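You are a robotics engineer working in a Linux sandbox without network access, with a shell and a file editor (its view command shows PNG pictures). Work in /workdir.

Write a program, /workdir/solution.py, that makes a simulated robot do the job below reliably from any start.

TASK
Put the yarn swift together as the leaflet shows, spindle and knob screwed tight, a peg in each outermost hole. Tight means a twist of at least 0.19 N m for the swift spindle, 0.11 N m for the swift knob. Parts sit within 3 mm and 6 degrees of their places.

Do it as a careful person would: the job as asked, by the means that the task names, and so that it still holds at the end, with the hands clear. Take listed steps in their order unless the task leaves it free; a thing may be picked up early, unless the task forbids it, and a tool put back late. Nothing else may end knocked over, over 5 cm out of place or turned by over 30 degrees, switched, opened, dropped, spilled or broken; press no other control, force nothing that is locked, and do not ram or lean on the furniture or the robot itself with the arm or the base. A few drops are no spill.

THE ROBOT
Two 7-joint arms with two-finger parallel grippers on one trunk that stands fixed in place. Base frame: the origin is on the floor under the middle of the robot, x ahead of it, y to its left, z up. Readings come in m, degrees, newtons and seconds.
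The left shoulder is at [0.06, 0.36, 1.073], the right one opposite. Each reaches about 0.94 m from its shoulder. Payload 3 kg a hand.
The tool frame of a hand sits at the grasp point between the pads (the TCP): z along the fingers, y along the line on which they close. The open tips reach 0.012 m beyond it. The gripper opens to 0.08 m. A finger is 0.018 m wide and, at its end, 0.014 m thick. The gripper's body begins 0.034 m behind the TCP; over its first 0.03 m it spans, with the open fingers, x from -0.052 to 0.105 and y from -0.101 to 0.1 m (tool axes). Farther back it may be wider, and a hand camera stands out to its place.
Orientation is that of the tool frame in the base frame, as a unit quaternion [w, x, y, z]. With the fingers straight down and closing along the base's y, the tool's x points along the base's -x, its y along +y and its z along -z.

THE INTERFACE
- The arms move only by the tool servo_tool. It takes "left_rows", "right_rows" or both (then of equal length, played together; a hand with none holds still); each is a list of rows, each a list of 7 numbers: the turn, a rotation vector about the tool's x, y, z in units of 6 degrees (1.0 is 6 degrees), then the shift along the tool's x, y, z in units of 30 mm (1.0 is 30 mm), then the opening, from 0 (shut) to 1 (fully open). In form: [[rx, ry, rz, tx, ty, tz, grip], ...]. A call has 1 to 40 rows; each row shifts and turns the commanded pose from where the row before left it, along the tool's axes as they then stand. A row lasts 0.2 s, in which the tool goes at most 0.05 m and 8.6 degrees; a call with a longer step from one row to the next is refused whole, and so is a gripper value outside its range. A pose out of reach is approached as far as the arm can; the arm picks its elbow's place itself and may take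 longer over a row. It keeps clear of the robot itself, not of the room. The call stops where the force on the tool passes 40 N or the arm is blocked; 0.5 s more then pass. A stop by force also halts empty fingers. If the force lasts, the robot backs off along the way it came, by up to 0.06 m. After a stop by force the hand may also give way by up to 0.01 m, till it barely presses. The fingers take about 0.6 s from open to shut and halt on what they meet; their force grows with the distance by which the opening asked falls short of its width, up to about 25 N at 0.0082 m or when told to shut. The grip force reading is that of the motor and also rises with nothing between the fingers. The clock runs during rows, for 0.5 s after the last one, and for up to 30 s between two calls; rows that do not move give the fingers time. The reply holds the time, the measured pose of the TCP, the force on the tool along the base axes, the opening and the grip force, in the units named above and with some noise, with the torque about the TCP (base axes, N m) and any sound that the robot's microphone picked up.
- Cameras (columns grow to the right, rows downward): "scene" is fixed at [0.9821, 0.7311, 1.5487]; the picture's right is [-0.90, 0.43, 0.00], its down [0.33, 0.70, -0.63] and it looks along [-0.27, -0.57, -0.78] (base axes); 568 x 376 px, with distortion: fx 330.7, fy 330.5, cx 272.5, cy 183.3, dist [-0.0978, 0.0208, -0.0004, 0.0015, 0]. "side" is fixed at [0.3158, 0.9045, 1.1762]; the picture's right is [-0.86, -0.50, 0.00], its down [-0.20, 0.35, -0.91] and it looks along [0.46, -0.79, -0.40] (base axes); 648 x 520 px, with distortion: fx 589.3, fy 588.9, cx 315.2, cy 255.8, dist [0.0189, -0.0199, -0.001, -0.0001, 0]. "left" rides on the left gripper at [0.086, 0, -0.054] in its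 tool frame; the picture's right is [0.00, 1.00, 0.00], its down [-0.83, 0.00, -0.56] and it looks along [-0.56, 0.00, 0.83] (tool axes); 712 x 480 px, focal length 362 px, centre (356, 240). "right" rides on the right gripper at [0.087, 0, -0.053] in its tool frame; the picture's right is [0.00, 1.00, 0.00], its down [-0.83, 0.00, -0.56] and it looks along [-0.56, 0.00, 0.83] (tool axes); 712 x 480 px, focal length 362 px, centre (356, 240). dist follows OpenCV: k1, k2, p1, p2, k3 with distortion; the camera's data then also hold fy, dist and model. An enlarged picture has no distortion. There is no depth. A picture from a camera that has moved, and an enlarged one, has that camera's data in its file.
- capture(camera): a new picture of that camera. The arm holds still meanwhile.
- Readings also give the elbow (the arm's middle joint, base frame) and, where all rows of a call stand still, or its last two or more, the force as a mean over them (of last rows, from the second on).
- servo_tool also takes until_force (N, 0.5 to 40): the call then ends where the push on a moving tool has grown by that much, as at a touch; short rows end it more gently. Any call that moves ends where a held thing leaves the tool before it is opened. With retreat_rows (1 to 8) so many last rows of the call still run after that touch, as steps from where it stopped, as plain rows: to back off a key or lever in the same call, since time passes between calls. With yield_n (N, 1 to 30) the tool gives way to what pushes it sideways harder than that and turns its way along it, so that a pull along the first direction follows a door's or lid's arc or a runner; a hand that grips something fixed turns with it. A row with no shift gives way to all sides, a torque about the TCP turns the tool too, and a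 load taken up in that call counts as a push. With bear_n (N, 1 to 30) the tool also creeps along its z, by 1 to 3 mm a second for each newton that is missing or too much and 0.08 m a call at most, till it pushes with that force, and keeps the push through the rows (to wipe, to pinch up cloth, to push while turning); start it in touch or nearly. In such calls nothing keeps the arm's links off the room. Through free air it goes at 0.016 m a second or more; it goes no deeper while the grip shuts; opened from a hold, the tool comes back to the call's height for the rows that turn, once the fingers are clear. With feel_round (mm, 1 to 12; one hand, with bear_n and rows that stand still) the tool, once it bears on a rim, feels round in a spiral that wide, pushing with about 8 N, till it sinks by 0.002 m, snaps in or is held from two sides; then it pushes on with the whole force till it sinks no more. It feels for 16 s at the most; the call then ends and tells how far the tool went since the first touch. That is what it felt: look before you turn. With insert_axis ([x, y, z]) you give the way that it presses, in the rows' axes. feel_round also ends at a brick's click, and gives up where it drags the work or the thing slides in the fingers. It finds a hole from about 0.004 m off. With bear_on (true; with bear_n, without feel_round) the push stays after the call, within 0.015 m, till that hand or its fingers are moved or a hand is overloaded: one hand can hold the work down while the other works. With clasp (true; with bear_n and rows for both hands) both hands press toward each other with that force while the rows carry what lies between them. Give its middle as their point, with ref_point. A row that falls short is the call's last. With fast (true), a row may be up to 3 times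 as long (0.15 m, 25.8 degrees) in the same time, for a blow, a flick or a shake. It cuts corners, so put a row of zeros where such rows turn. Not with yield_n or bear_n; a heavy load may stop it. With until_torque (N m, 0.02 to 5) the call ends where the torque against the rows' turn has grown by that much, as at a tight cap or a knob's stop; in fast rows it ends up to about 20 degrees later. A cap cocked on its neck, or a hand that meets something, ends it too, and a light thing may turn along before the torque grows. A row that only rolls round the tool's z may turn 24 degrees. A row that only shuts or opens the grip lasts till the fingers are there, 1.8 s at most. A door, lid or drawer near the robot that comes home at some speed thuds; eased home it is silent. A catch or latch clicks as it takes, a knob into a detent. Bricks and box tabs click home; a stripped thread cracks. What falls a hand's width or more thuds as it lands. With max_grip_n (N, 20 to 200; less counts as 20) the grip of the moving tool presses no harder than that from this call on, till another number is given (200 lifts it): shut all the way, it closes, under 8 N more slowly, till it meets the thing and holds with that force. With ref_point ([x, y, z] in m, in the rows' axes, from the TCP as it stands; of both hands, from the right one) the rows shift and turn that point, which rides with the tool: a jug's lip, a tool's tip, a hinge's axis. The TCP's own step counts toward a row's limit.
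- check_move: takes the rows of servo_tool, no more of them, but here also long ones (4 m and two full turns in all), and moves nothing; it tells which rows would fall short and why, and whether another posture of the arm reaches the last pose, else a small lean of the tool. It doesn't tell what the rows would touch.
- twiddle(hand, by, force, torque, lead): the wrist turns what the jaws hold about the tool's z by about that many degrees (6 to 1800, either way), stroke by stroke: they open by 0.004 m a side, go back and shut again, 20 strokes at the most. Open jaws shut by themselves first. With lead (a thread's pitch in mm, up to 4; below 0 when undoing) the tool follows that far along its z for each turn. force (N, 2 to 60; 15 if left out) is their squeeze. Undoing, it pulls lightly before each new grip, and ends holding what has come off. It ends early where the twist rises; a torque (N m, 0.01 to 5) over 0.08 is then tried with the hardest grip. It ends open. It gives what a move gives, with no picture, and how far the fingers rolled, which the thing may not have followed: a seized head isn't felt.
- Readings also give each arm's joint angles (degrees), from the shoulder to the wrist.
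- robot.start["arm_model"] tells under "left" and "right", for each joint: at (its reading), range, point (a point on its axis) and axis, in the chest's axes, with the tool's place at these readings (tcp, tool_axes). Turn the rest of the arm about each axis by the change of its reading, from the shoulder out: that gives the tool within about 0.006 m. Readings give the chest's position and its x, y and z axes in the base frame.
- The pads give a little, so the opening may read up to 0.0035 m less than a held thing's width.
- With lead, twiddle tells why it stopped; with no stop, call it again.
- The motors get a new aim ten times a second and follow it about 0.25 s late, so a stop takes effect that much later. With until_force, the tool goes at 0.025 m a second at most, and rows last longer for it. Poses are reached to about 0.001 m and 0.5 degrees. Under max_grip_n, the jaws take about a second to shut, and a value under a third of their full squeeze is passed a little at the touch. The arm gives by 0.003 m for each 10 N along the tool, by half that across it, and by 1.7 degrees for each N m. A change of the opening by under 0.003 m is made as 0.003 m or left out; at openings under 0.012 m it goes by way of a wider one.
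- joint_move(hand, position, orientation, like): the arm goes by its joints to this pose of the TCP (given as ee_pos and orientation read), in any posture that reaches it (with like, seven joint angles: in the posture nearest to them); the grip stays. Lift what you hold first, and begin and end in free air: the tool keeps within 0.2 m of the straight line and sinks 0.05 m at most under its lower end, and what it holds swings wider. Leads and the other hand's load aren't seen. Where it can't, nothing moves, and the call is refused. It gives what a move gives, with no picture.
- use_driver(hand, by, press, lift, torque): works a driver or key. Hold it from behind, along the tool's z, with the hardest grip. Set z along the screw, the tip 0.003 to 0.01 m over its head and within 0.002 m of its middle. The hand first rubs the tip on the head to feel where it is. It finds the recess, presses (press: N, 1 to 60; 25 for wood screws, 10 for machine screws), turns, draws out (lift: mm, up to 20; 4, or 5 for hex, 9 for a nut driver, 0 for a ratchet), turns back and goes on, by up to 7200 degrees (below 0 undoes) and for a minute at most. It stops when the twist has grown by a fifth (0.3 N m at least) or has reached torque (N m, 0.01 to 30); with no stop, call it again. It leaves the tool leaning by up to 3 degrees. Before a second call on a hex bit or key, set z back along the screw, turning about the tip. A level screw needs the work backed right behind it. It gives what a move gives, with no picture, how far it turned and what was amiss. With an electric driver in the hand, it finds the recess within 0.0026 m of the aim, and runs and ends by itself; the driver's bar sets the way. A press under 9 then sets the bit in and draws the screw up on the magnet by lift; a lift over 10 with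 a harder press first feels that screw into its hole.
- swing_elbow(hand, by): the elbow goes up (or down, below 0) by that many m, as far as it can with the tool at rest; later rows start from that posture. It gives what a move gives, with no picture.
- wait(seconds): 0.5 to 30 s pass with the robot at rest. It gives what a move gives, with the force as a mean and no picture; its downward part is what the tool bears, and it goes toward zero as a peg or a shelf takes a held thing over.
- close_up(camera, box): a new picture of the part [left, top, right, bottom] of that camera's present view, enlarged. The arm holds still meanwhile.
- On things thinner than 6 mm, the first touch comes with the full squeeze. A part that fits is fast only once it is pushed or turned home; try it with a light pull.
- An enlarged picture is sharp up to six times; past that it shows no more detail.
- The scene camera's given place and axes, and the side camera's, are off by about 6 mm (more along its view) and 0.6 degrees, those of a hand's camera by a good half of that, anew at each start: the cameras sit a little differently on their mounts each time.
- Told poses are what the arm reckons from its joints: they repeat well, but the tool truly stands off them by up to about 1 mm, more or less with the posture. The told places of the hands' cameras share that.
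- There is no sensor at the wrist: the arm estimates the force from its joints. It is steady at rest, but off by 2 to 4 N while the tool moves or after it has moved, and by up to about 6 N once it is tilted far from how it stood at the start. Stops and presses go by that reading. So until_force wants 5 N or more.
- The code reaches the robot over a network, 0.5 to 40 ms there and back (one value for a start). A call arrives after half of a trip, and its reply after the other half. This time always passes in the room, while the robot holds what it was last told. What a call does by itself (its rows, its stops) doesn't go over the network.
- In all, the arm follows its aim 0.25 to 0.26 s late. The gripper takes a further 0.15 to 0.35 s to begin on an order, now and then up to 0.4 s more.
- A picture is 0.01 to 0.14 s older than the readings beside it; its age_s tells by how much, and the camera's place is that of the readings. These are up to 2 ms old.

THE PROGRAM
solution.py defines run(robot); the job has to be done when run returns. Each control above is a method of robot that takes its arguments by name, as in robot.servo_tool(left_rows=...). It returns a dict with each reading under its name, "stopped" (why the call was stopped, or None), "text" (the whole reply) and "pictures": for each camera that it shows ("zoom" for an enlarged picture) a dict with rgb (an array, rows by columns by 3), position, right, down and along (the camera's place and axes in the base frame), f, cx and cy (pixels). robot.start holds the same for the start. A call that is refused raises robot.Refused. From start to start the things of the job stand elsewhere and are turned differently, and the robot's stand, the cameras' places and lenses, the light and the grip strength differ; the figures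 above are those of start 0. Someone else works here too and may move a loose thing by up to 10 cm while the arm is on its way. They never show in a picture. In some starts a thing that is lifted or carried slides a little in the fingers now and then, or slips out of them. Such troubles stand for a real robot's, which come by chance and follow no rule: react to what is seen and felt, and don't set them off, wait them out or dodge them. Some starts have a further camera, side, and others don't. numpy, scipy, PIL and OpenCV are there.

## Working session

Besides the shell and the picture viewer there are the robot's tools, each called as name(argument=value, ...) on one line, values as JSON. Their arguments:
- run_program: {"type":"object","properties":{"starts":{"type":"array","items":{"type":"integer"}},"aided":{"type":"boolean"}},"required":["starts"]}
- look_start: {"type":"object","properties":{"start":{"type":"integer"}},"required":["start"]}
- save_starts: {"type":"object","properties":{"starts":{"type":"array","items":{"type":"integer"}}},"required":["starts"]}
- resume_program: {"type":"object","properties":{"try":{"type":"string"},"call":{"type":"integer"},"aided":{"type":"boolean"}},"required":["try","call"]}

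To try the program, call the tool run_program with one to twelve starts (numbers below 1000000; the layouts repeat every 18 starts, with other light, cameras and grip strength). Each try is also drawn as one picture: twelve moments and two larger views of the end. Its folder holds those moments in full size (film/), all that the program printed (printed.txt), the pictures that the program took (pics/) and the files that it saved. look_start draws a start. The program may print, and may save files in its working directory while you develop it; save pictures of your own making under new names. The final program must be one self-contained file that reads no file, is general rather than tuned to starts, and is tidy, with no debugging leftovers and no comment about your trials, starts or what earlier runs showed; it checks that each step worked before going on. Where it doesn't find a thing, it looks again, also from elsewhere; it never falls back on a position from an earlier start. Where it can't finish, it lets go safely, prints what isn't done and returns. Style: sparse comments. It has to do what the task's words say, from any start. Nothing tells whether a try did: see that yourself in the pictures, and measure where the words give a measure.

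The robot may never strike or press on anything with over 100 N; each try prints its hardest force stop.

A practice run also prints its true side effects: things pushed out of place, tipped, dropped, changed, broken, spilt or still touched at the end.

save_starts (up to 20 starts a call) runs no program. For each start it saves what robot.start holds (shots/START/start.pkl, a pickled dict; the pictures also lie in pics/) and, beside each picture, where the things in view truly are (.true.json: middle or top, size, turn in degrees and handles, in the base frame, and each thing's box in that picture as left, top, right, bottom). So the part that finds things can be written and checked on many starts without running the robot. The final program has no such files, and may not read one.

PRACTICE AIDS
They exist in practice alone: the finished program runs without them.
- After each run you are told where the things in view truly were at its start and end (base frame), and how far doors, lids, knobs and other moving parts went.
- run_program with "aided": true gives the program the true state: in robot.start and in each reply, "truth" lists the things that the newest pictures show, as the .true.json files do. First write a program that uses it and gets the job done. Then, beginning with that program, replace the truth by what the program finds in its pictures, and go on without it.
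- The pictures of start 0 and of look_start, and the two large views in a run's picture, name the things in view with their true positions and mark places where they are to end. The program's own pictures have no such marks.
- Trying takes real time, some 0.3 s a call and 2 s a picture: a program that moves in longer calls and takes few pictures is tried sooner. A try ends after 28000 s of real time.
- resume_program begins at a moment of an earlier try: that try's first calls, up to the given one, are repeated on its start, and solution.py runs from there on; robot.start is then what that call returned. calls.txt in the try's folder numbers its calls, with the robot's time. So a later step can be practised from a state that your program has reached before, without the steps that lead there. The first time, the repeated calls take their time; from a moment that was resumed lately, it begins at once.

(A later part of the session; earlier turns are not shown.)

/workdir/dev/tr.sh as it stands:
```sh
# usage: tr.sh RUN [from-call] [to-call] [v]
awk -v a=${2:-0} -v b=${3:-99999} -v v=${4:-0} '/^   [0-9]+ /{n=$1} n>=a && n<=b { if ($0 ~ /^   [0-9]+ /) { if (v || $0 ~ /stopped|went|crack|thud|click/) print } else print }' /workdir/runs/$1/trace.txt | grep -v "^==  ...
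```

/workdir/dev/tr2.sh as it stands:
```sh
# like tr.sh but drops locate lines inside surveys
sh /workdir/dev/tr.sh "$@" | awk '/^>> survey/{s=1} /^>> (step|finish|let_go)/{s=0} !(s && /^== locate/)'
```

```bash
cd /workdir; W=170 sh dev/tr2.sh 025_start7 0 9999 | grep -v "^== locate" | awk 'NR>2' | cut -c1-150 | head -230
```

```text
>> step [18 t24.7] 
>> fetch [18 t24.7] foot[713.7 -67.9 740.5] h171.8 l0.0 err[0.7 0.1 0.5] 
== route foot[713.7 -67.9 740.5] h171.8 l0.0 err[0.7 0.1 0.5] False -> left c3.1 grip[-50. 0. 5.5] t-12 roll-8 seat=True
== route foot[712.3 -68.4 740.2] h172.0 l0.0 err[-0.7 -0.4 0.2] False -> left c2.1 grip[-50. 0. 5.5] t-12 roll-8 seat=True
>> mate [27 t58.2] left<foot[712.3 -68.2 794.9] h-7.6 l0.5 err[-0.7 -0.2 -0.1]> 
== refit_load left<foot[757.8 167.3 786.9] h-0.7 l0.8 err[0.8 0.3 0.9]> -> 0.8659 held[-0.8 0. 0.1][0.4 -0.4 0.1]
== refit base[755.4 167.6 739.8] h90.0 l0.1 err[0.4 -0.4 -0.2] spin0.0 5 -> 0.9779
== refit_load left<foot[754.9 168.1 770.2] h-0.2 l0.5 err[-0.1 0.1 0.2]> -> 0.8567 held[-0.8 0. 0. ][0.5 -0.4 0.1]
== refit base[755. 167.1 739.9] h90.2 l0.1 err[-0. -0.9 -0.1] spin0.0 5 -> 0.9795
== refit_load left<foot[755. 167.2 740.7] h0.4 l0.3 err[0. 0.2 0.7]> -> 0.8747 held[-0.8 0.1 0.1][0.5 -0.2 -0. ]
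== refit base[753.4 167.5 740.3] h90.3 l0.0 err[-1.6 -0.5 0.3] spin0.0 5 -> 0.9851
== refit base[754.8 167.4 740.1] h90.1 l0.1 err[-0.2 -0.6 0.1] spin0.0 5 -> 0.9071
== gauge left foot[755.5 167.3 739.7] h0.4 l0.5 err[0.5 0.3 -0.3] -> (0.0006963 -0.000383 0.4862)
>> step [44 t74.9] 
>> fetch [44 t74.9] spindle[597. -136.8 739.9] h99.6 l101.5 err[2. 0.2 -0.1] 
== route spindle[597. -136.8 739.9] h99.6 l101.5 err[2. 0.2 -0.1] False -> right c4.3 grip[2. 0. -15.3] t102 roll98 seat=True
== route spindle[595.5 -137.5 739.2] h110.1 l102.6 err[0.5 -0.5 -0.8] False -> right c3.6 grip[2. 0. -15.3] t102 roll96 seat=True
>> hand_over [53 t90.6] right c3.6 grip[2. 0. -15.3] t102 roll96 seat=True
== refit_load right<spindle[637.1 86.4 865.4] h-102.3 l59.7 err[0.1 0.4 -0.6]> -> 0.9308 held[-1.1 -0.3 0.2][-6.1 0.6 -0.9]
>> mate [68 t118.9] left<spindle[636. 86.3 867.1] h-103.0 l60.0 err[-1. 0.3 0.1]> 
== refit_load left<spindle[754.2 168. 813.7] h54.0 l0.6 err[0.2 0. -0.3]> -> 0.944 held[0.2 -0.1 -0.1][0. 0.3 6.3]
== refit base[755. 167. 740.4] h90.2 l0.4 err[-0. -1. 0.4] spin0.0 5 -> 0.8846
== refit_load left<spindle[754.8 167.2 796.7] h54.0 l0.4 err[-0.2 0.2 -0.3]> -> 0.9365 held[0.1 -0.1 -0. ][0. 0.4 6.3]
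== refit base[754.8 167.5 740.3] h90.3 l0.5 err[-0.2 -0.5 0.3] spin0.0 5 -> 0.8934
== refit_load left<spindle[754.4 166.9 777.7] h54.2 l0.1 err[0.4 -0.1 0.7]> -> 0.9569 held[0.2 -0.1 -0.1][0.2 0.7 6. ]
== refit base[753.9 167. 740.3] h90.4 l0.5 err[-0.1 -0. 0.3] spin0.0 5 -> 0.9095
>> screw [83 t134.8] left<spindle[754.4 166.9 777.7] h54.2 l0.1 err[0.4 -0.1 0.7]> spindle[754.4 166.9 777.7] h54.2 l0.1 err[0.4 -0.1 0.7] 
== twist_on left<spindle[754.5 166.9 777.1] h159.3 l0.4 err[-0.5 -0.1 0.1]> spindle[754.5 166.9 777.1] h159.3 l0.4 err[-0.5 -0.1 0.1] 255 8 0.002 -> 2
== refit base[754. 167. 740.4] h90.3 l0.3 err[0. 0. 0.4] spin0.0 5 -> 0.9414
== gauge left spindle[754.1 166.8 776.9] h-110.3 l0.1 err[0.1 -0.2 -0.1] -> (0.0001228 0.003575 0.2647)
== twist_on left spindle[754.1 166.8 776.9] h-110.3 l0.1 err[0.1 -0.2 0.9] 255 8 0.002 -> 254.8
== refit base[754.2 166.5 740.3] h90.2 l0.4 err[0.2 -0.5 0.3] spin0.0 5 -> 0.9277
== gauge left spindle[754.2 166.2 776.1] h-5.1 l0.1 err[0.2 -0.8 0.1] -> (0.0001004 0.002937 0.3328)
== twist_on left spindle[754.2 166.2 776.1] h-5.1 l0.1 err[0.2 -0.8 1.1] 255 8 0.002 -> 255.1
== refit base[753.9 166.2 740.4] h90.2 l0.4 err[-0.1 -0.8 0.4] spin0.0 5 -> 0.9282
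== gauge left spindle[754. 166.1 775.5] h100.1 l0.2 err[0. -0.9 0.5] -> (0.0001823 0.002217 0.2525)
== twist_on left spindle[754. 166.1 775.5] h100.1 l0.2 err[0. 0.1 0.5] 255 8 0.002 -> 255
== refit base[754. 166.3 740.2] h90.1 l0.3 err[0. 0.3 0.2] spin0.0 5 -> 0.9483
== gauge left spindle[754.1 166. 774.7] h-155.2 l0.1 err[0.1 0. -0.3] -> (0.0001052 0.001536 0.2241)
== twist_on left spindle[754.1 166. 774.7] h-155.2 l0.1 err[0.1 -1. 0.7] 255 8 0.002 -> 255.4
== refit base[753.7 166.3 740.3] h90.3 l0.4 err[-0.3 -0.7 0.3] spin0.0 5 -> 0.9116
== gauge left spindle[753.8 166.2 774. ] h-49.0 l0.2 err[-0.2 -0.8 0. ] -> (0.0001826 0.000832 0.3107)
== twist_on left spindle[753.8 166.2 774. ] h-49.0 l0.2 err[-0.2 0.2 1. ] 255 8 0.002 -> 255
== refit base[753.6 166.1 740.3] h90.0 l0.4 err[-0.4 0.1 0.3] spin0.0 5 -> 0.9403
== gauge left spindle[753.6 165.8 773.4] h56.7 l0.2 err[-0.4 -0.2 0.4] -> (9.909e-05 0.0001819 0.2173)
== twist_on left spindle[753.6 165.8 773.4] h56.7 l0.2 err[-0.4 -0.2 0.4] 255 8 0.002 -> 255
== refit base[753.6 166.2 740.3] h89.5 l0.6 err[-0.4 0.2 0.3] spin0.0 5 -> 0.9112
== gauge left spindle[753.6 165.9 772.8] h161.9 l0.1 err[-0.4 -0.1 -0.2] -> (8.45e-05 -0.0003472 0.4324)
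== twist_on left spindle[753.6 165.9 772.8] h161.9 l0.1 err[-0.4 -0.1 -0.2] 255 8 0.002 -> 255.2
== refit base[753.5 166.3 740.3] h89.3 l0.5 err[-0.5 0.3 0.3] spin0.0 5 -> 0.933
== gauge left spindle[753.4 166. 772.8] h-102.0 l0.1 err[-0.6 0. -0.2] -> (3.947e-05 -0.000427 0.3704)
>> tighten [163 t272.8] spindle[753.4 166. 772.8] h-102.0 l0.1 err[-0.6 0. -0.2]
== refit base[753.1 166.1 740.1] h89.2 l0.5 err[-0.9 0.1 0.1] spin0.0 5 -> 0.8268
== gauge left spindle[753.1 165.7 773.2] h-102.0 l0.3 err[-0.9 -0.3 0.2] -> (0.0005602 0.0001413 0.6742)
== twist_on left spindle[753.1 165.7 773.2] h-102.0 l0.3 err[-0.9 -1.3 0.2] 45 3 0.005 -> 44.64
== refit base[753.3 166.8 740.1] h84.7 l0.3 err[-0.7 -0.2 0.1] spin0.0 25 -> 0.7854
== gauge left spindle[753.2 166.5 773. ] h-90.3 l0.3 err[-0.8 -0.5 -0. ] 25 -> (0.0003269 -6.456e-06 0.3117)
== refit base[753.3 166.4 740. ] h84.8 l0.2 err[-0.7 -0.6 0. ] spin0.0 5 -> 0.7788
== gauge left spindle[753.4 166. 773.1] h-90.1 l0.3 err[-0.6 -1. 0.1] -> (0.0004647 0.0002288 0.4855)
== twist_on left spindle[753.4 166. 773.1] h-90.1 l0.3 err[-1.6 -2. 0.1] 45 3 0.005 -> 44.72
== refit base[754.8 168.6 740.2] h77.7 l0.2 err[-0.2 0.6 0.2] spin0.0 25 -> 0.8289
== gauge left spindle[754.7 168.1 773.3] h-98.1 l0.3 err[-0.3 0.1 0.3] 25 -> (0.0005045 0.0001913 0.4078)
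>> step [193 t310.3] 
>> fetch [193 t310.3] ring[555.6 253.3 738.7] h180.0 l30.2 err[0.6 0.3 1.7] 
== route ring[555.6 253.3 738.7] h180.0 l30.2 err[0.6 0.3 1.7] False -> left c4.3 grip[0.4 0. 6.9] t25 roll0 seat=True
== route ring[555.1 252.7 737.3] h180.0 l29.4 err[0.1 -0.3 0.3] False -> left c3.8 grip[0.4 0. 6.9] t25 roll0 seat=True
>> mate [201 t323.4] left<ring[555.3 253.6 792.7] h0.5 l29.5 err[0.3 -0.4 -0.3]> 
== refit_load left<ring[754.4 166.7 846.4] h75.0 l0.5 err[0.4 -0.3 -0.6]> -> 0.8823 held[0.8 -0.1 0.3][0.1 0.4 0. ]
== refit base[754.6 168.3 740.5] h77.7 l0.2 err[-0.4 0.3 0.5] spin0.0 5 -> 0.8988
== refit_load left<ring[754.8 168.1 830.5] h74.9 l0.3 err[-0.2 0.1 0.5]> -> 0.8731 held[0.8 -0.1 0.3][0.1 0.4 0. ]
== refit base[754.9 168.3 739.9] h77.7 l0.2 err[-0.1 0.3 -0.1] spin0.0 5 -> 0.9166
== refit_load left<ring[755.1 167.8 774.9] h75.0 l0.3 err[0.1 -0.2 -0.1]> -> 0.8674 held[0.8 -0.1 0.2][0.1 0.5 -0.1]
== refit base[754.7 167.7 740.3] h77.7 l0.4 err[-0.3 -0.3 0.3] spin0.0 5 -> 0.8941
== refit base[754.4 167.8 740.3] h77.7 l0.2 err[-0.6 -0.2 0.3] spin0.0 5 -> 0.8562
== gauge left ring[754.5 167.4 775. ] h75.0 l0.2 err[-0.5 -0.6 0. ] -> (0.0003088 -0.000314 0.008027)
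>> step [221 t345.1] 
>> fetch [221 t345.1] knob[692.7 16.4 741.3] h-0.5 l0.0 err[0.7 0.4 1.3] True
== route knob[692.7 16.4 741.3] h-0.5 l0.0 err[0.7 0.4 1.3] True -> right c9.7 grip[-0. 0. 4.5] t0 roll30 seat=False
== route knob[691.9 15.4 740.3] h11.6 l0.0 err[-0.1 -0.6 0.3] True -> right c8.7 grip[-0. 0. 4.5] t0 roll30 seat=False
>> lay_down [230 t365.1] right<knob[692.6 15.7 794.7] h30.1 l0.1 err[-0.4 -0.3 -0.3]> 
== refit_load right<knob[607.8 18.9 768.5] h40.2 l1.6 err[1.8 1.9 -1.5]> -> 0.7635 held[-2.7 0.1 1.6][-0.1 -1.7 -10.2]
>> step [237 t373.5] 
>> fetch [237 t373.5] lower arm[756.2 417.8 738.7] h-0.0 l0.0 err[1.2 -0.2 0.7] 
== route lower arm[756.2 417.8 738.7] h-0.0 l0.0 err[1.2 -0.2 0.7] False -> left c2.6 grip[36. 0. 5.5] t0 roll-0 seat=True
== route lower arm[755.5 417.3 738.3] h0.1 l0.0 err[0.5 -0.7 0.3] False -> left c1.6 grip[36. 0. 5.5] t0 roll0 seat=True
>> mate [246 t388.7] left<lower arm[755.3 417. 792.2] h0.3 l0.5 err[0.3 -0. 0.2]> 
== refit_load left<lower arm[754.9 167.5 846.3] h77.6 l0.6 err[-0.1 -0.5 0.3]> -> 0.7961 held[0.3 -0.1 -0.1][0.1 0.6 0. ]
== refit base[755.3 168.1 740.1] h77.8 l0.1 err[0.3 0.1 0.1] spin0.0 5 -> 0.9148
== refit_load left<lower arm[755.8 168.2 829.2] h78.0 l0.1 err[0.8 0.2 0.2]> -> 0.7729 held[0.3 -0.1 -0.1][0. 0.6 0. ]
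== refit base[755.5 168. 740.1] h77.8 l0.1 err[0.5 -0. 0.1] spin0.0 5 -> 0.9285
== refit_load left<lower arm[755.5 168.3 794.9] h77.8 l0.1 err[0.5 -0.7 0.9]> -> 0.7349 held[0.6 -0.1 -0.4][-0.1 0.3 -0. ]
== refit base[754.5 168. 739.8] h77.8 l0.4 err[-0.5 0. -0.2] spin0.0 5 -> 0.8722
== refit base[754.9 168.1 739.9] h77.7 l0.1 err[-0.1 0.1 -0.1] spin0.0 5 -> 0.8673
== gauge left lower arm[755.1 168.6 794.3] h77.8 l0.0 err[0.1 -0.4 0.3] -> (0.0005601 0.0003395 0.175)
>> step [266 t408.7] 
>> fetch [266 t408.7] upper arm[756.1 492.9 738.6] h-0.0 l0.0 err[1.1 -0.1 0.6] 
== route upper arm[756.1 492.9 738.6] h-0.0 l0.0 err[1.1 -0.1 0.6] False -> left c3.7 grip[50. 0. 5.5] t0 roll-0 seat=True
== route upper arm[755. 492.4 738.5] h0.1 l0.0 err[-0. -0.6 0.5] False -> left c2.5 grip[50. 0. 5.5] t0 roll0 seat=True
>> mate [274 t420.2] left<upper arm[755. 492.2 792.7] h0.2 l0.2 err[0. -0.8 -0.3]> 
== refit_load left<upper arm[754.8 167.8 837.8] h-12.2 l0.4 err[-0.2 -0.2 0.8]> -> 0.7547 held[-0.3 -0.1 -0.3][0.2 0.5 -0.1]
== refit base[755.2 168.4 739.4] h77.7 l0.4 err[0.2 0.4 -0.6] spin0.1 5 -> 0.8432
== refit_load left<upper arm[755.5 168.3 819.9] h-12.2 l0.3 err[-0.5 -0.7 0.9]> -> 0.7957 held[-0.3 -0.1 -0.3][0.2 0.5 -0.1]
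== refit base[755.3 167.8 739.7] h77.8 l0.1 err[0.3 -0.2 -0.3] spin0.0 5 -> 0.8792
== refit_load left<upper arm[755. 167.2 794.5] h-12.3 l0.6 err[0. -0.8 0.5]> -> 0.9482 held[-0.2 -0. -0.4][0.9 0.5 -0.1]
== refit base[755.3 167.9 739.7] h77.8 l0.1 err[0.3 -0.1 -0.3] spin-0.2 5 -> 0.8429
== refit base[755.2 167.9 740.6] h77.7 l0.3 err[0.2 -0.1 0.6] spin-0.1 5 -> 0.819
== gauge left upper arm[755.4 167.5 794.5] h-12.4 l0.8 err[0.4 -0.5 0.5] -> (0.0007387 -0.0001938 0.9435)
>> step [294 t439.8] 
>> fetch [294 t439.8] knob[606. 17.9 740. ] h40.2 l0.0 err[3. 0.9 0. ] 
== route knob[606. 17.9 740. ] h40.2 l0.0 err[3. 0.9 0. ] False -> left c1.4 grip[-0. 0. 4.5] t0 roll-15 seat=True
== route knob[604.3 16.3 739.5] h44.2 l0.0 err[1.3 -0.7 -0.5] False -> left c0.4 grip[-0. 0. 4.5] t0 roll-15 seat=True
>> mate [302 t451.0] left<knob[603.4 16.1 794.2] h-14.9 l0.3 err[1.4 -0.9 -0.8]> 
== refit_load left<knob[756.6 169.6 847.2] h77.7 l0.9 err[0.6 2.6 -0.8]> -> 0.6788 held[-1.5 -0.3 0.3][-0.4 -0.9 0.1]
== refit base[754.8 167.9 739.6] h77.7 l0.1 err[-0.2 -0.1 -0.4] spin-0.0 5 -> 0.8236
== refit_load left<knob[754.3 167.8 830.2] h77.8 l0.6 err[1.3 1.8 -0.8]> -> 0.6413 held[-1.5 -0.3 0.3][-0.3 -0.9 -0. ]
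== refit base[754.9 167.7 739.8] h77.7 l0.1 err[-0.1 -0.3 -0.2] spin-0.1 5 -> 0.8308
 314 L3 p[754.4,166.7,825.7] F[0.1,0.0,1.9] M[0.05,0.08,0.11] w28.3/31.0 q[43,55,-36,82,37,54,74] t462.8 until_force=6 | FORCE@3
== refit_load left<knob[755.1 168.1 820.9] h77.8 l0.4 err[1.1 2.1 -1.1]> -> 0.6733 held[-1.5 -0.3 0.3][-0.2 -0.8 -0. ]
== refit base[754.7 167.9 739.7] h77.7 l0.1 err[-0.3 -0.1 -0.3] spin-0.1 5 -> 0.8336
>> screw [317 t463.6] left<knob[755.1 168.1 820.9] h77.8 l0.4 err[1.1 2.1 -1.1]> knob[755.1 168.1 820.9] h77.8 l0.4 err[1.1 2.1 -1.1] 
== twist_on left<knob[753.6 169.1 819.2] h-177.4 l0.6 err[-1.4 0.1 -1.8]> knob[753.6 169.1 819.2] h-177.4 l0.6 err[-1.4 0.1 -1.8] 255 8 0.002 -> 255.3
== refit base[755. 168.7 739.8] h77.3 l0.2 err[-0. -0.3 -0.2] spin0.1 5 -> 0.844
!! gauge: the knob has not stayed on the swift
!! screw: the knob has not stayed on the swift
!! step: the knob has not stayed on the swift
>> let_go [325 t478.9] 
>> survey [327 t482.3] 
== refit base[756.2 169.5 740.4] h77.2 l0.0 err[1.2 0.5 0.4] spin0.1 20 -> 0.8978
== refit base[756.2 169.6 740.4] h77.2 l0.0 err[1.2 0.6 0.4] spin0.0 -> 0.8994
>> step [344 t507.0] 
== refit base[754.9 169.3 739.8] h77.2 l0.4 err[-0.1 0.3 -0.2] spin0.1 5 -> 0.815
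== gauge left knob[755.3 169.2 820.9] h-88.9 l0.9 err[0.3 0.2 -0.1] -> (0.0008714 0.006084 0.7932)
>> screw [353 t522.4] left knob[755.3 169.2 820.9] h-88.9 l0.9 err[0.3 0.2 -0.1] 
== twist_on left knob[755.3 169.2 820.9] h-88.9 l0.9 err[0.3 0.2 0.9] 255 8 0.002 -> 255.1
== refit base[755. 168.7 739.8] h77.3 l0.3 err[-0. -0.3 -0.2] spin0.1 5 -> 0.8465
== gauge left knob[755. 168.7 820.1] h16.0 l1.0 err[0. -0.3 0.1] -> (0.0003521 0.005254 1.245)
== twist_on left knob[755. 168.7 820.1] h16.0 l1.0 err[0. -0.3 1.1] 255 8 0.002 -> 255.2
== refit base[754.7 169.5 739.8] h77.2 l0.3 err[-0.3 0.5 -0.2] spin0.2 5 -> 0.8394
== gauge left knob[755.6 170.3 818.9] h120.7 l0.3 err[0.6 1.3 -0.1] -> (0.001559 0.004015 0.4616)
== twist_on left knob[755.6 170.3 818.9] h120.7 l0.3 err[0.6 1.3 -0.1] 255 8 0.002 -> 255.1
== refit base[754.7 169.4 739.7] h77.0 l0.2 err[-0.3 0.4 -0.3] spin0.1 5 -> 0.8536
== gauge left knob[755.4 171.2 817.7] h-133.7 l0.8 err[0.4 2.2 -1.3] -> (0.002079 0.002966 0.7392)
== twist_on left knob[755.4 171.2 817.7] h-133.7 l0.8 err[-0.6 0.2 -0.3] 255 8 0.002 -> 255.1
== refit base[755.3 171.3 739.8] h76.1 l0.3 err[-0.7 0.3 -0.2] spin0.3 5 -> 0.8201
== gauge left knob[756.3 173.1 816.9] h-30.6 l1.1 err[0.3 2.1 -1.1] -> (0.002388 0.002116 0.956)
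== twist_on left knob[756.3 173.1 816.9] h-30.6 l1.1 err[0.3 2.1 -0.1] 255 8 0.002 -> 255.2
== refit base[756. 171.5 739.9] h76.1 l0.2 err[0. 0.5 -0.1] spin0.2 5 -> 0.8536
== gauge left knob[756.9 173.3 816.4] h75.7 l0.7 err[0.9 2.3 -0.6] -> (0.002165 0.001445 0.5712)
== twist_on left knob[756.9 173.3 816.4] h75.7 l0.7 err[-1.1 -1.7 -0.6] 255 8 0.002 -> 254.9
== refit base[757.1 174.8 739.6] h75.0 l0.3 err[-0.9 -0.2 -0.4] spin0.3 5 -> 0.7844
== gauge left knob[757.6 175.8 816.3] h180.0 l2.9 err[-0.4 0.8 -0.7] -> (0.00149 0.001754 2.745)
== twist_on left knob[757.6 175.8 816.3] h180.0 l2.9 err[0.6 0.8 0.3] 255 8 0.002 -> 255.1
== refit base[757.1 175.1 739.7] h75.0 l0.2 err[0.1 0.1 -0.3] spin0.2 5 -> 0.8484
== gauge left knob[757.7 176.7 814.7] h-74.4 l0.8 err[0.7 1.7 -1.3] -> (0.001977 4.955e-05 0.785)
== twist_on left knob[757.7 176.7 814.7] h-74.4 l0.8 err[-0.3 0.7 -0.3] 255 8 0.002 -> 254.9
== refit base[757.5 175.9 739.5] h74.7 l0.3 err[-0.5 -0.1 -0.5] spin0.2 5 -> 0.7728
== gauge left knob[758.5 178. 813.7] h30.5 l1.1 err[0.5 2. -1.3] -> (0.002623 -0.0008483 1.023)
 439 L32 p[759.3,177.6,816.5] F[1.1,-0.4,2.2] M[0.07,0.12,-0.12] w28.3/31.2 q[22,50,-9,82,9,49,-29] t675.0 until_torque=0.3 | stopped in row 13 (left 
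== twist_on left knob[758.5 178. 813.7] h30.5 l1.1 err[1.5 -1. -1.3] 255 8 0.002 -> 99.2
== refit base[758.7 175.3 739.9] h75.0 l0.1 err[1.7 -3.7 -0.1] spin-10.0 5 -> 0.1903
!! gauge: the swift is not where it was
!! screw: the swift is not where it was
!! step: the swift is not where it was
>> let_go [445 t679.5] 
>> survey [447 t682.6] 
== refit base[767.1 184.3 740.7] h64.7 l0.0 spin-15.2 20 -> 0.422
== refit base[769. 184.3 740.5] h62.1 l0.1 spin-13.2 -> 0.4159
== refit base[765.5 156. 739.7] h64.4 l0.0 spin79.7 20 -> 0.3575
== refit base[766. 158. 739.5] h64.9 l0.0 spin77.1 -> 0.3379
== refit base[765.5 156.1 739.7] h64.5 l0.0 spin-10.3 20 -> 0.366
== refit base[765.7 156.6 739.6] h64.4 l0.0 spin-16.3 -> 0.3696
== refit base[767.2 184.2 740.6] h64.7 l0.1 spin75.0 20 -> 0.4165
== refit base[770.5 183.8 740. ] h62.7 l0.0 spin74.0 -> 0.3885
== refit base[758.1 180.4 740.3] h53.3 l0.0 spin-0.7 20 -> 0.8573
== refit base[758. 180.3 740.4] h53.3 l0.0 spin-0.7 -> 0.87
>> step [464 t706.4] 
== refit base[757. 179. 739.9] h53.5 l0.2 err[0. 0. -0.1] spin-0.9 5 -> 0.84
== gauge left knob[756.9 179.2 815.4] h-69.4 l0.7 err[-0.1 0.2 0.4] -> (0.0004765 0.0005317 0.5596)
>> screw [472 t723.5] left knob[756.9 179.2 815.4] h-69.4 l0.7 err[-0.1 0.2 0.4] 
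== twist_on left knob[756.9 179.2 815.4] h-69.4 l0.7 err[0.9 0.2 0.4] 255 8 0.002 -> 254.5
== refit base[755.6 181.8 739.9] h53.7 l0.0 err[-0.4 2.8 -0.1] spin-6.8 5 -> 0.1423
!! gauge: the swift is not where it was
!! screw: the swift is not where it was
!! step: the swift is not where it was
>> let_go [481 t739.0] 
>> survey [483 t742.2] 
== refit base[769. 195.6 740. ] h54.9 l0.0 spin-21.7 20 -> 0.3159
== refit base[766.9 194.1 740.4] h56.0 l0.0 spin-30.6 -> 0.3415
== refit base[767. 165.3 740.1] h59.2 l0.0 spin45.4 20 -> 0.3512
== refit base[766.5 165.5 740.5] h57.3 l0.0 spin47.2 -> 0.3572
== refit base[767.1 165.4 740. ] h59.4 l0.0 spin-45.1 20 -> 0.3516
== refit base[766.5 166. 740.4] h60.1 l0.0 spin-46.0 -> 0.364
== refit base[768.8 195.6 740.1] h55.1 l0.0 spin73.5 20 -> 0.2933
== refit base[767.3 193.7 740.7] h55.5 l0.0 spin68.3 -> 0.3119
== refit base[756.6 179.4 740.3] h11.0 l0.1 spin-1.1 20 -> 0.8856
== refit base[756.6 179.3 740.4] h11.0 l0.1 spin-1.1 -> 0.8989
>> step [500 t765.8] 
== refit base[755.9 179. 739.8] h11.1 l0.1 err[-0.1 -0. -0.2] spin-1.0 5 -> 0.8414
== gauge left knob[756. 179. 814.9] h34.8 l0.8 err[-0. 0. -0.1] -> (0.0002204 0.0001221 0.7963)
>> screw [509 t782.7] left knob[756. 179. 814.9] h34.8 l0.8 err[-0. 0. -0.1] 
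 514 L32 p[756.3,178.5,819.2] F[3.0,0.8,0.5] M[-0.01,0.32,0.0] w28.3/30.9 q[26,49,-14,84,15,48,68] t788.0 until_torque=0.3 | stopped in row 2 (left ha
== twist_on left knob[756. 179. 814.9] h34.8 l0.8 err[-0. 0. -0.1] 255 8 0.002 -> 3.401
== refit base[755.9 178.7 739.9] h6.6 l0.1 err[-0.1 -0.3 -0.1] spin-4.1 5 -> 0.7732
== gauge left knob[755.9 178.9 815. ] h33.0 l0.7 err[-0.1 -0.1 -0. ] -> (0.000271 8.476e-05 0.8372)
 524 L32 p[756.6,178.5,819.8] F[3.0,-1.2,-0.8] M[0.15,0.27,-0.07] w28.3/31.0 q[25,50,-13,83,13,50,63] t796.5 until_torque=0.3 | stopped in row 3 (left
== twist_on left knob[755.9 178.9 815. ] h33.0 l0.7 err[-0.1 -0.1 -0. ] 255 8 0.002 -> 7.493
== refit base[756.1 178.9 739.7] h2.6 l0.1 err[0.1 -0.1 -0.3] spin-6.8 5 -> 0.7643
== gauge left knob[756.9 179.9 814.3] h25.3 l0.2 err[0.9 0.9 -0.7] -> (0.001387 -0.0004137 0.2623)
>> step [531 t801.8] 
>> fetch [531 t801.8] peg[696. -161.9 774.5] h-0.1 l0.7 err[1. 0.1 0.5] 
== route peg[696. -161.9 774.5] h-0.1 l0.7 err[1. 0.1 0.5] False -> right c2.0 grip[0. 0. 20.] t0 roll0 seat=True
== route peg[696.6 -162.2 773.4] h-0.1 l0.5 err[1.6 -0.2 -0.6] False -> right c1.1 grip[0. 0. 20.] t0 roll0 seat=True
>> mate [541 t817.8] right<peg[697.1 -161.8 827.6] h0.5 l0.4 err[2.1 0.2 -0.4]> 
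== refit_load right<peg[599.2 189.9 875.9] h-0.2 l7.1 err[3.2 -0.1 1.9]> -> 0.7668 held[-4.8 0. -1.8][0. 7.1 -0. ]
== refit base[756.9 178.8 740.3] h2.7 l0.1 err[0.9 -0.2 0.3] spin-6.7 5 -> 0.8917
== refit_load right<peg[595.3 190.8 857.2] h-0.2 l0.9 err[3.3 -0.2 2.2]> -> 0.8003 held[-5.2 0.1 -2. ][0.1 7.7 -0. ]
== refit base[756.7 178.8 739.8] h2.7 l0.1 err[0.7 -0.2 -0.2] spin-6.7 5 -> 0.9052
== refit_load right<peg[595.3 190.7 837.8] h-0.2 l1.9 err[2.3 0.7 2.8]> -> 0.8185 held[-4. 0. -1.7][0. 5.8 0. ]
== refit base[757. 178.8 739.9] h2.6 l0.2 err[1. -0.2 -0.1] spin-6.7 5 -> 0.7276
 557 R2 p[590.8,190.5,854.1] F[1.5,-1.5,0.6] M[0.19,0.21,-0.15] w26.3/0.0 q[-104,-61,137,72,38,56,31] t833.4 | heard: thud
 558 R4 p[591.2,189.7,909.6] F[-1.2,-0.8,-0.1] M[0.07,-0.03,-0.26] w26.3/0.1 q[-103,-57,134,73,36,60,31] t834.7 | heard: thud
== refit base[756.7 178.8 740.2] h2.7 l0.1 err[0.7 -0.2 0.2] spin-6.4 5 -> 0.8983
!! gauge: the peg has not stayed on the swift
!! step: the peg has not stayed on the swift
>> let_go [561 t835.5] 
Traceback (most recent call last):
 File "solution.py", line 1660, in run
 try: _run(_R)
 ~~~~^^^^
 File "solution.py", line 1547, in run
```

```bash
cd /workdir; grep -l twiddle runs/*/calls.txt; grep -h -i "twiddle" runs/*/printed.txt | cut -c1-400 | head -20; echo; W=230 sh dev/tr2.sh 025_start7 164 192 v | grep "^ [0-9]" | sed -E 's/ q\[[^]]*\]//' | grep -v "capture\|close"; echo; W=230 sh dev/tr2.sh 025_start7 317 530 v | grep "^ [0-9]" | grep -B2 -A1 "L32" | sed -E 's/ q\[[^]]*\]//'| grep -v "capture\|close"
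```

```text
runs/010_start0/calls.txt
runs/011_start0/calls.txt
runs/012_start0/calls.txt
runs/013_start0/calls.txt
runs/014_start0/calls.txt
runs/015_start0/calls.txt
runs/016_start0/calls.txt
runs/017_start0/calls.txt
runs/018_start0/calls.txt
runs/019_start0/calls.txt

 164 L14 p[753.4,167.6,824.0] F[0.6,-0.3,0.4] M[0.01,0.21,-0.09] w37.7/0.1 t276.4 | 
 165 L1 p[753.4,167.5,824.2] F[0.6,-0.3,0.7] M[0.03,0.23,-0.05] w37.7/0.0 t277.1 | 
 168 L2 p[752.9,167.5,799.5] F[0.6,0.3,0.9] M[0.03,0.13,-0.01] w37.7/0.2 t278.7 | 
 169 L6 p[751.8,167.4,777.6] F[1.4,-0.2,1.0] M[0.12,0.27,0.04] w37.7/0.0 t280.5 until_force=8 | 
 170 L3 p[753.3,167.5,768.7] F[0.3,-0.1,2.5] M[0.15,0.16,0.2] w37.7/0.1 t281.6 until_force=8 | 
 171 L2 p[753.3,167.5,768.7] F[0.3,-0.2,2.8] M[0.16,0.16,0.2] w25.2/30.6 t282.9 | 
 172 L3 p[753.3,167.5,768.7] F[-2.9,0.1,10.6] M[0.19,0.21,0.2] w25.2/30.9 t284.1 | 
 173 L15 p[754.3,167.1,767.3] F[-2.5,0.1,6.5] M[0.11,0.17,0.34] w25.2/30.9 t287.6 | 
 174 L2 p[754.2,167.2,767.3] F[0.3,0.1,1.1] M[0.1,0.13,0.04] w38.2/0.1 t289.4 | 
 175 L4 p[754.1,167.0,818.7] F[0.6,-0.2,-1.0] M[0.06,0.19,-0.08] w38.2/0.0 t290.7 | 
 176 L1 p[754.3,167.0,819.1] F[1.2,-0.2,-1.2] M[0.05,0.25,-0.11] w38.2/0.1 t291.4 | 
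 179 L14 p[752.3,168.8,824.3] F[0.5,0.4,-0.5] M[-0.08,0.15,0.19] w38.2/0.1 t295.5 | 
 180 L1 p[752.0,168.5,823.9] F[0.5,0.6,-0.6] M[-0.11,0.16,0.16] w38.2/0.1 t296.3 | 
 183 L2 p[752.7,167.3,799.9] F[0.1,0.3,0.5] M[-0.04,0.11,0.13] w38.2/0.0 t297.9 | 
 184 L6 p[752.5,167.9,777.0] F[0.5,-0.2,1.4] M[0.15,0.08,0.07] w38.2/0.1 t299.6 until_force=8 | 
 185 L2 p[753.0,167.5,768.6] F[0.5,1.0,0.3] M[-0.18,0.15,0.09] w38.2/0.0 t300.6 until_force=8 | 
 186 L2 p[753.1,167.6,768.8] F[0.9,1.4,1.0] M[-0.18,0.28,0.02] w25.2/31.4 t301.9 | 
 187 L3 p[753.1,167.6,768.7] F[-3.8,1.7,10.4] M[-0.18,0.26,0.2] w25.2/31.3 t303.0 | 
 188 L15 p[755.1,167.4,766.6] F[1.1,-1.3,5.7] M[0.16,0.42,0.0] w25.2/30.7 t306.5 | 
 189 L2 p[755.1,167.4,766.5] F[2.0,-1.2,-0.8] M[0.01,0.23,-0.06] w38.2/0.0 t308.3 | 
 190 L4 p[754.2,167.4,818.3] F[-0.1,-0.1,0.5] M[0.0,0.06,-0.03] w38.2/0.1 t309.6 | 
 191 L1 p[754.3,167.3,818.8] F[0.7,-0.3,1.2] M[0.08,0.12,-0.08] w38.2/0.1 t310.3 | 

 318 L3 p[754.5,166.6,825.7] F[-1.0,0.4,5.4] M[0.07,0.09,0.09] w28.3/31.1 t465.6 | 
 319 L32 p[755.1,168.8,824.0] F[-2.9,3.7,2.4] M[-0.19,0.21,0.06] w28.3/31.7 t472.6 until_torque=0.3 | 
 320 L2 p[755.1,168.9,824.0] F[1.5,2.0,1.0] M[-0.13,0.25,0.05] w41.3/0.0 t474.4 | 
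--
 354 L2 p[755.2,168.8,825.2] F[2.0,0.8,1.3] M[0.0,0.33,0.09] w28.3/30.7 t524.2 | 
 355 L3 p[755.2,168.8,825.2] F[0.6,1.2,5.1] M[-0.03,0.35,0.08] w28.3/31.2 t525.4 | 
 356 L32 p[755.4,168.8,824.5] F[-2.8,0.2,3.5] M[-0.09,0.17,0.05] w28.3/31.4 t532.3 until_torque=0.3 | 
 357 L2 p[755.4,168.8,824.5] F[0.3,1.3,0.9] M[-0.1,0.14,0.02] w41.3/0.1 t534.0 | 
--
 366 L2 p[755.2,168.8,824.0] F[0.3,1.9,0.8] M[-0.16,0.21,0.02] w28.3/31.0 t543.7 | 
 367 L3 p[755.2,168.8,824.0] F[-1.0,1.8,4.5] M[-0.14,0.22,0.0] w28.3/30.7 t544.8 | 
 368 L32 p[755.3,168.8,823.3] F[2.3,0.1,3.4] M[0.03,0.24,0.04] w28.3/31.3 t551.7 until_torque=0.3 | 
 369 L2 p[755.3,168.8,822.3] F[0.7,0.0,1.4] M[0.02,0.22,0.04] w41.3/0.0 t553.3 | 
--
 376 L2 p[756.0,170.4,824.0] F[0.9,0.8,0.5] M[-0.16,0.09,0.01] w29.1/31.5 t560.8 | 
 377 L3 p[756.0,170.4,824.0] F[-0.2,3.0,5.7] M[-0.15,0.16,-0.01] w29.1/31.5 t561.9 | 
 378 L32 p[753.5,169.5,823.1] F[-4.6,1.2,5.5] M[-0.06,0.29,0.02] w29.1/31.1 t569.2 until_torque=0.3 | 
 379 L2 p[753.5,169.5,823.1] F[1.9,0.5,0.1] M[-0.1,0.26,0.02] w42.1/0.0 t571.0 | 
--
 387 L2 p[755.6,171.4,821.9] F[1.6,0.8,1.9] M[-0.06,0.27,0.01] w29.1/30.8 t580.2 | 
 388 L3 p[755.6,171.4,821.9] F[0.0,1.2,5.9] M[-0.08,0.31,0.03] w29.1/31.4 t581.4 | 
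 389 L32 p[754.0,170.8,821.1] F[-6.1,-0.1,2.9] M[0.23,0.01,0.01] w29.1/30.8 t588.3 until_torque=0.3 | 
 390 L2 p[754.0,170.8,821.1] F[0.0,-0.7,-0.3] M[0.23,0.04,-0.04] w42.1/0.0 t590.1 | 
--
 398 L2 p[756.9,173.2,821.6] F[1.4,2.3,-0.5] M[-0.03,0.17,-0.08] w28.6/30.7 t598.8 | 
 399 L3 p[756.9,173.2,821.6] F[-1.0,2.6,3.2] M[-0.02,0.19,-0.06] w28.6/31.1 t599.9 | 
 400 L32 p[754.3,171.8,820.9] F[-5.2,-0.1,7.2] M[0.08,0.15,-0.04] w28.6/31.5 t608.4 until_torque=0.3 | 
 401 L2 p[754.3,171.8,820.9] F[1.6,-0.7,1.7] M[0.06,0.23,-0.01] w41.6/0.0 t610.1 | 
--
 408 L2 p[756.7,172.9,821.0] F[0.3,0.0,-0.6] M[0.08,0.28,-0.01] w28.3/30.9 t617.8 | 
 409 L3 p[756.7,172.9,821.0] F[-0.9,0.4,3.1] M[0.06,0.32,-0.04] w28.3/31.0 t619.0 | 
 410 L32 p[756.2,174.4,820.3] F[-4.9,1.6,4.5] M[-0.02,0.07,0.02] w28.3/30.9 t626.3 until_torque=0.3 | 
 411 L2 p[756.2,174.5,820.3] F[0.3,-0.2,0.0] M[0.0,0.05,0.0] w41.3/0.0 t628.0 | 
--
 418 L2 p[757.7,175.5,821.2] F[1.2,0.5,0.1] M[-0.03,0.1,0.02] w28.3/30.8 t635.5 | 
 419 L3 p[757.7,175.5,821.2] F[-0.8,1.1,3.7] M[-0.02,0.11,0.01] w28.3/31.6 t636.7 | 
 420 L32 p[756.5,175.1,820.2] F[-3.1,1.1,5.1] M[0.07,0.28,0.07] w28.3/30.5 t643.6 until_torque=0.3 | 
 421 L2 p[756.5,175.1,820.2] F[2.1,0.6,1.2] M[0.04,0.3,0.07] w41.3/0.0 t645.3 | 
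--
 428 L2 p[757.7,176.5,819.5] F[0.7,1.3,0.7] M[-0.17,0.19,0.11] w28.3/30.8 t653.0 | 
 429 L3 p[757.7,176.5,819.5] F[-1.1,1.6,4.5] M[-0.15,0.19,0.12] w28.3/30.9 t654.2 | 
 430 L32 p[756.5,175.5,818.7] F[-5.1,0.2,4.1] M[0.05,0.28,0.03] w28.3/30.7 t661.1 until_torque=0.3 | 
 431 L2 p[756.4,175.5,818.7] F[1.7,0.0,0.0] M[0.04,0.3,0.03] w41.3/0.2 t662.8 | 
--
 437 L2 p[759.0,177.8,817.9] F[1.7,-0.9,0.0] M[0.14,0.3,0.04] w29.1/30.9 t669.2 | 
 438 L3 p[759.0,177.8,817.9] F[-0.4,-0.2,3.8] M[0.1,0.34,0.05] w29.1/31.3 t670.4 | 
 439 L32 p[759.3,177.6,816.5] F[1.1,-0.4,2.2] M[0.07,0.12,-0.12] w28.3/31.2 t675.0 until_torque=0.3 | stopped in row 13 (left hand): the torque grew by the amount asked; the commanded pose is now the measur
 440 L2 p[759.2,177.6,816.5] F[0.4,0.3,1.4] M[0.02,0.15,0.02] w41.3/0.0 t676.4 | 
--
 473 L2 p[757.1,178.9,819.9] F[1.4,0.9,1.1] M[-0.12,0.15,0.29] w29.1/30.8 t724.7 | 
 474 L3 p[757.2,178.9,819.8] F[-0.8,1.5,5.0] M[-0.1,0.17,0.26] w29.1/30.9 t725.8 | 
 475 L32 p[756.1,178.6,818.6] F[0.1,0.3,3.2] M[-0.1,0.22,0.28] w28.3/31.0 t733.1 until_torque=0.3 | 
 476 L2 p[756.2,178.8,817.7] F[1.7,0.4,0.0] M[0.07,0.24,0.04] w41.3/0.1 t734.5 | 
--
 512 L2 p[756.1,179.0,819.3] F[1.4,0.4,-0.8] M[-0.07,0.34,-0.03] w28.3/31.2 t786.0 | 
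 513 L3 p[756.1,179.0,819.2] F[-0.1,0.8,2.8] M[-0.09,0.38,-0.03] w28.3/31.0 t787.2 | 
 514 L32 p[756.3,178.5,819.2] F[3.0,0.8,0.5] M[-0.01,0.32,0.0] w28.3/30.9 t788.0 until_torque=0.3 | stopped in row 2 (left hand): the torque grew by the amount asked; the commanded pose is now the measured
 515 L2 p[756.3,178.5,819.1] F[1.7,0.7,0.2] M[-0.07,0.31,0.04] w41.3/0.1 t789.2 | 
--
 522 L2 p[756.3,178.7,819.8] F[1.2,0.0,-1.4] M[-0.1,0.2,-0.1] w28.3/31.1 t794.3 | 
 523 L3 p[756.4,178.7,819.8] F[-0.7,1.9,2.6] M[-0.01,0.25,-0.07] w28.3/30.8 t795.5 | 
 524 L32 p[756.6,178.5,819.8] F[3.0,-1.2,-0.8] M[0.15,0.27,-0.07] w28.3/31.0 t796.5 until_torque=0.3 | stopped in row 3 (left hand): the torque grew by the amount asked; the commanded pose is now the measu
 525 L2 p[756.5,178.6,819.7] F[1.9,-0.8,-0.8] M[0.15,0.27,-0.04] w41.3/0.1 t797.6 | 
```

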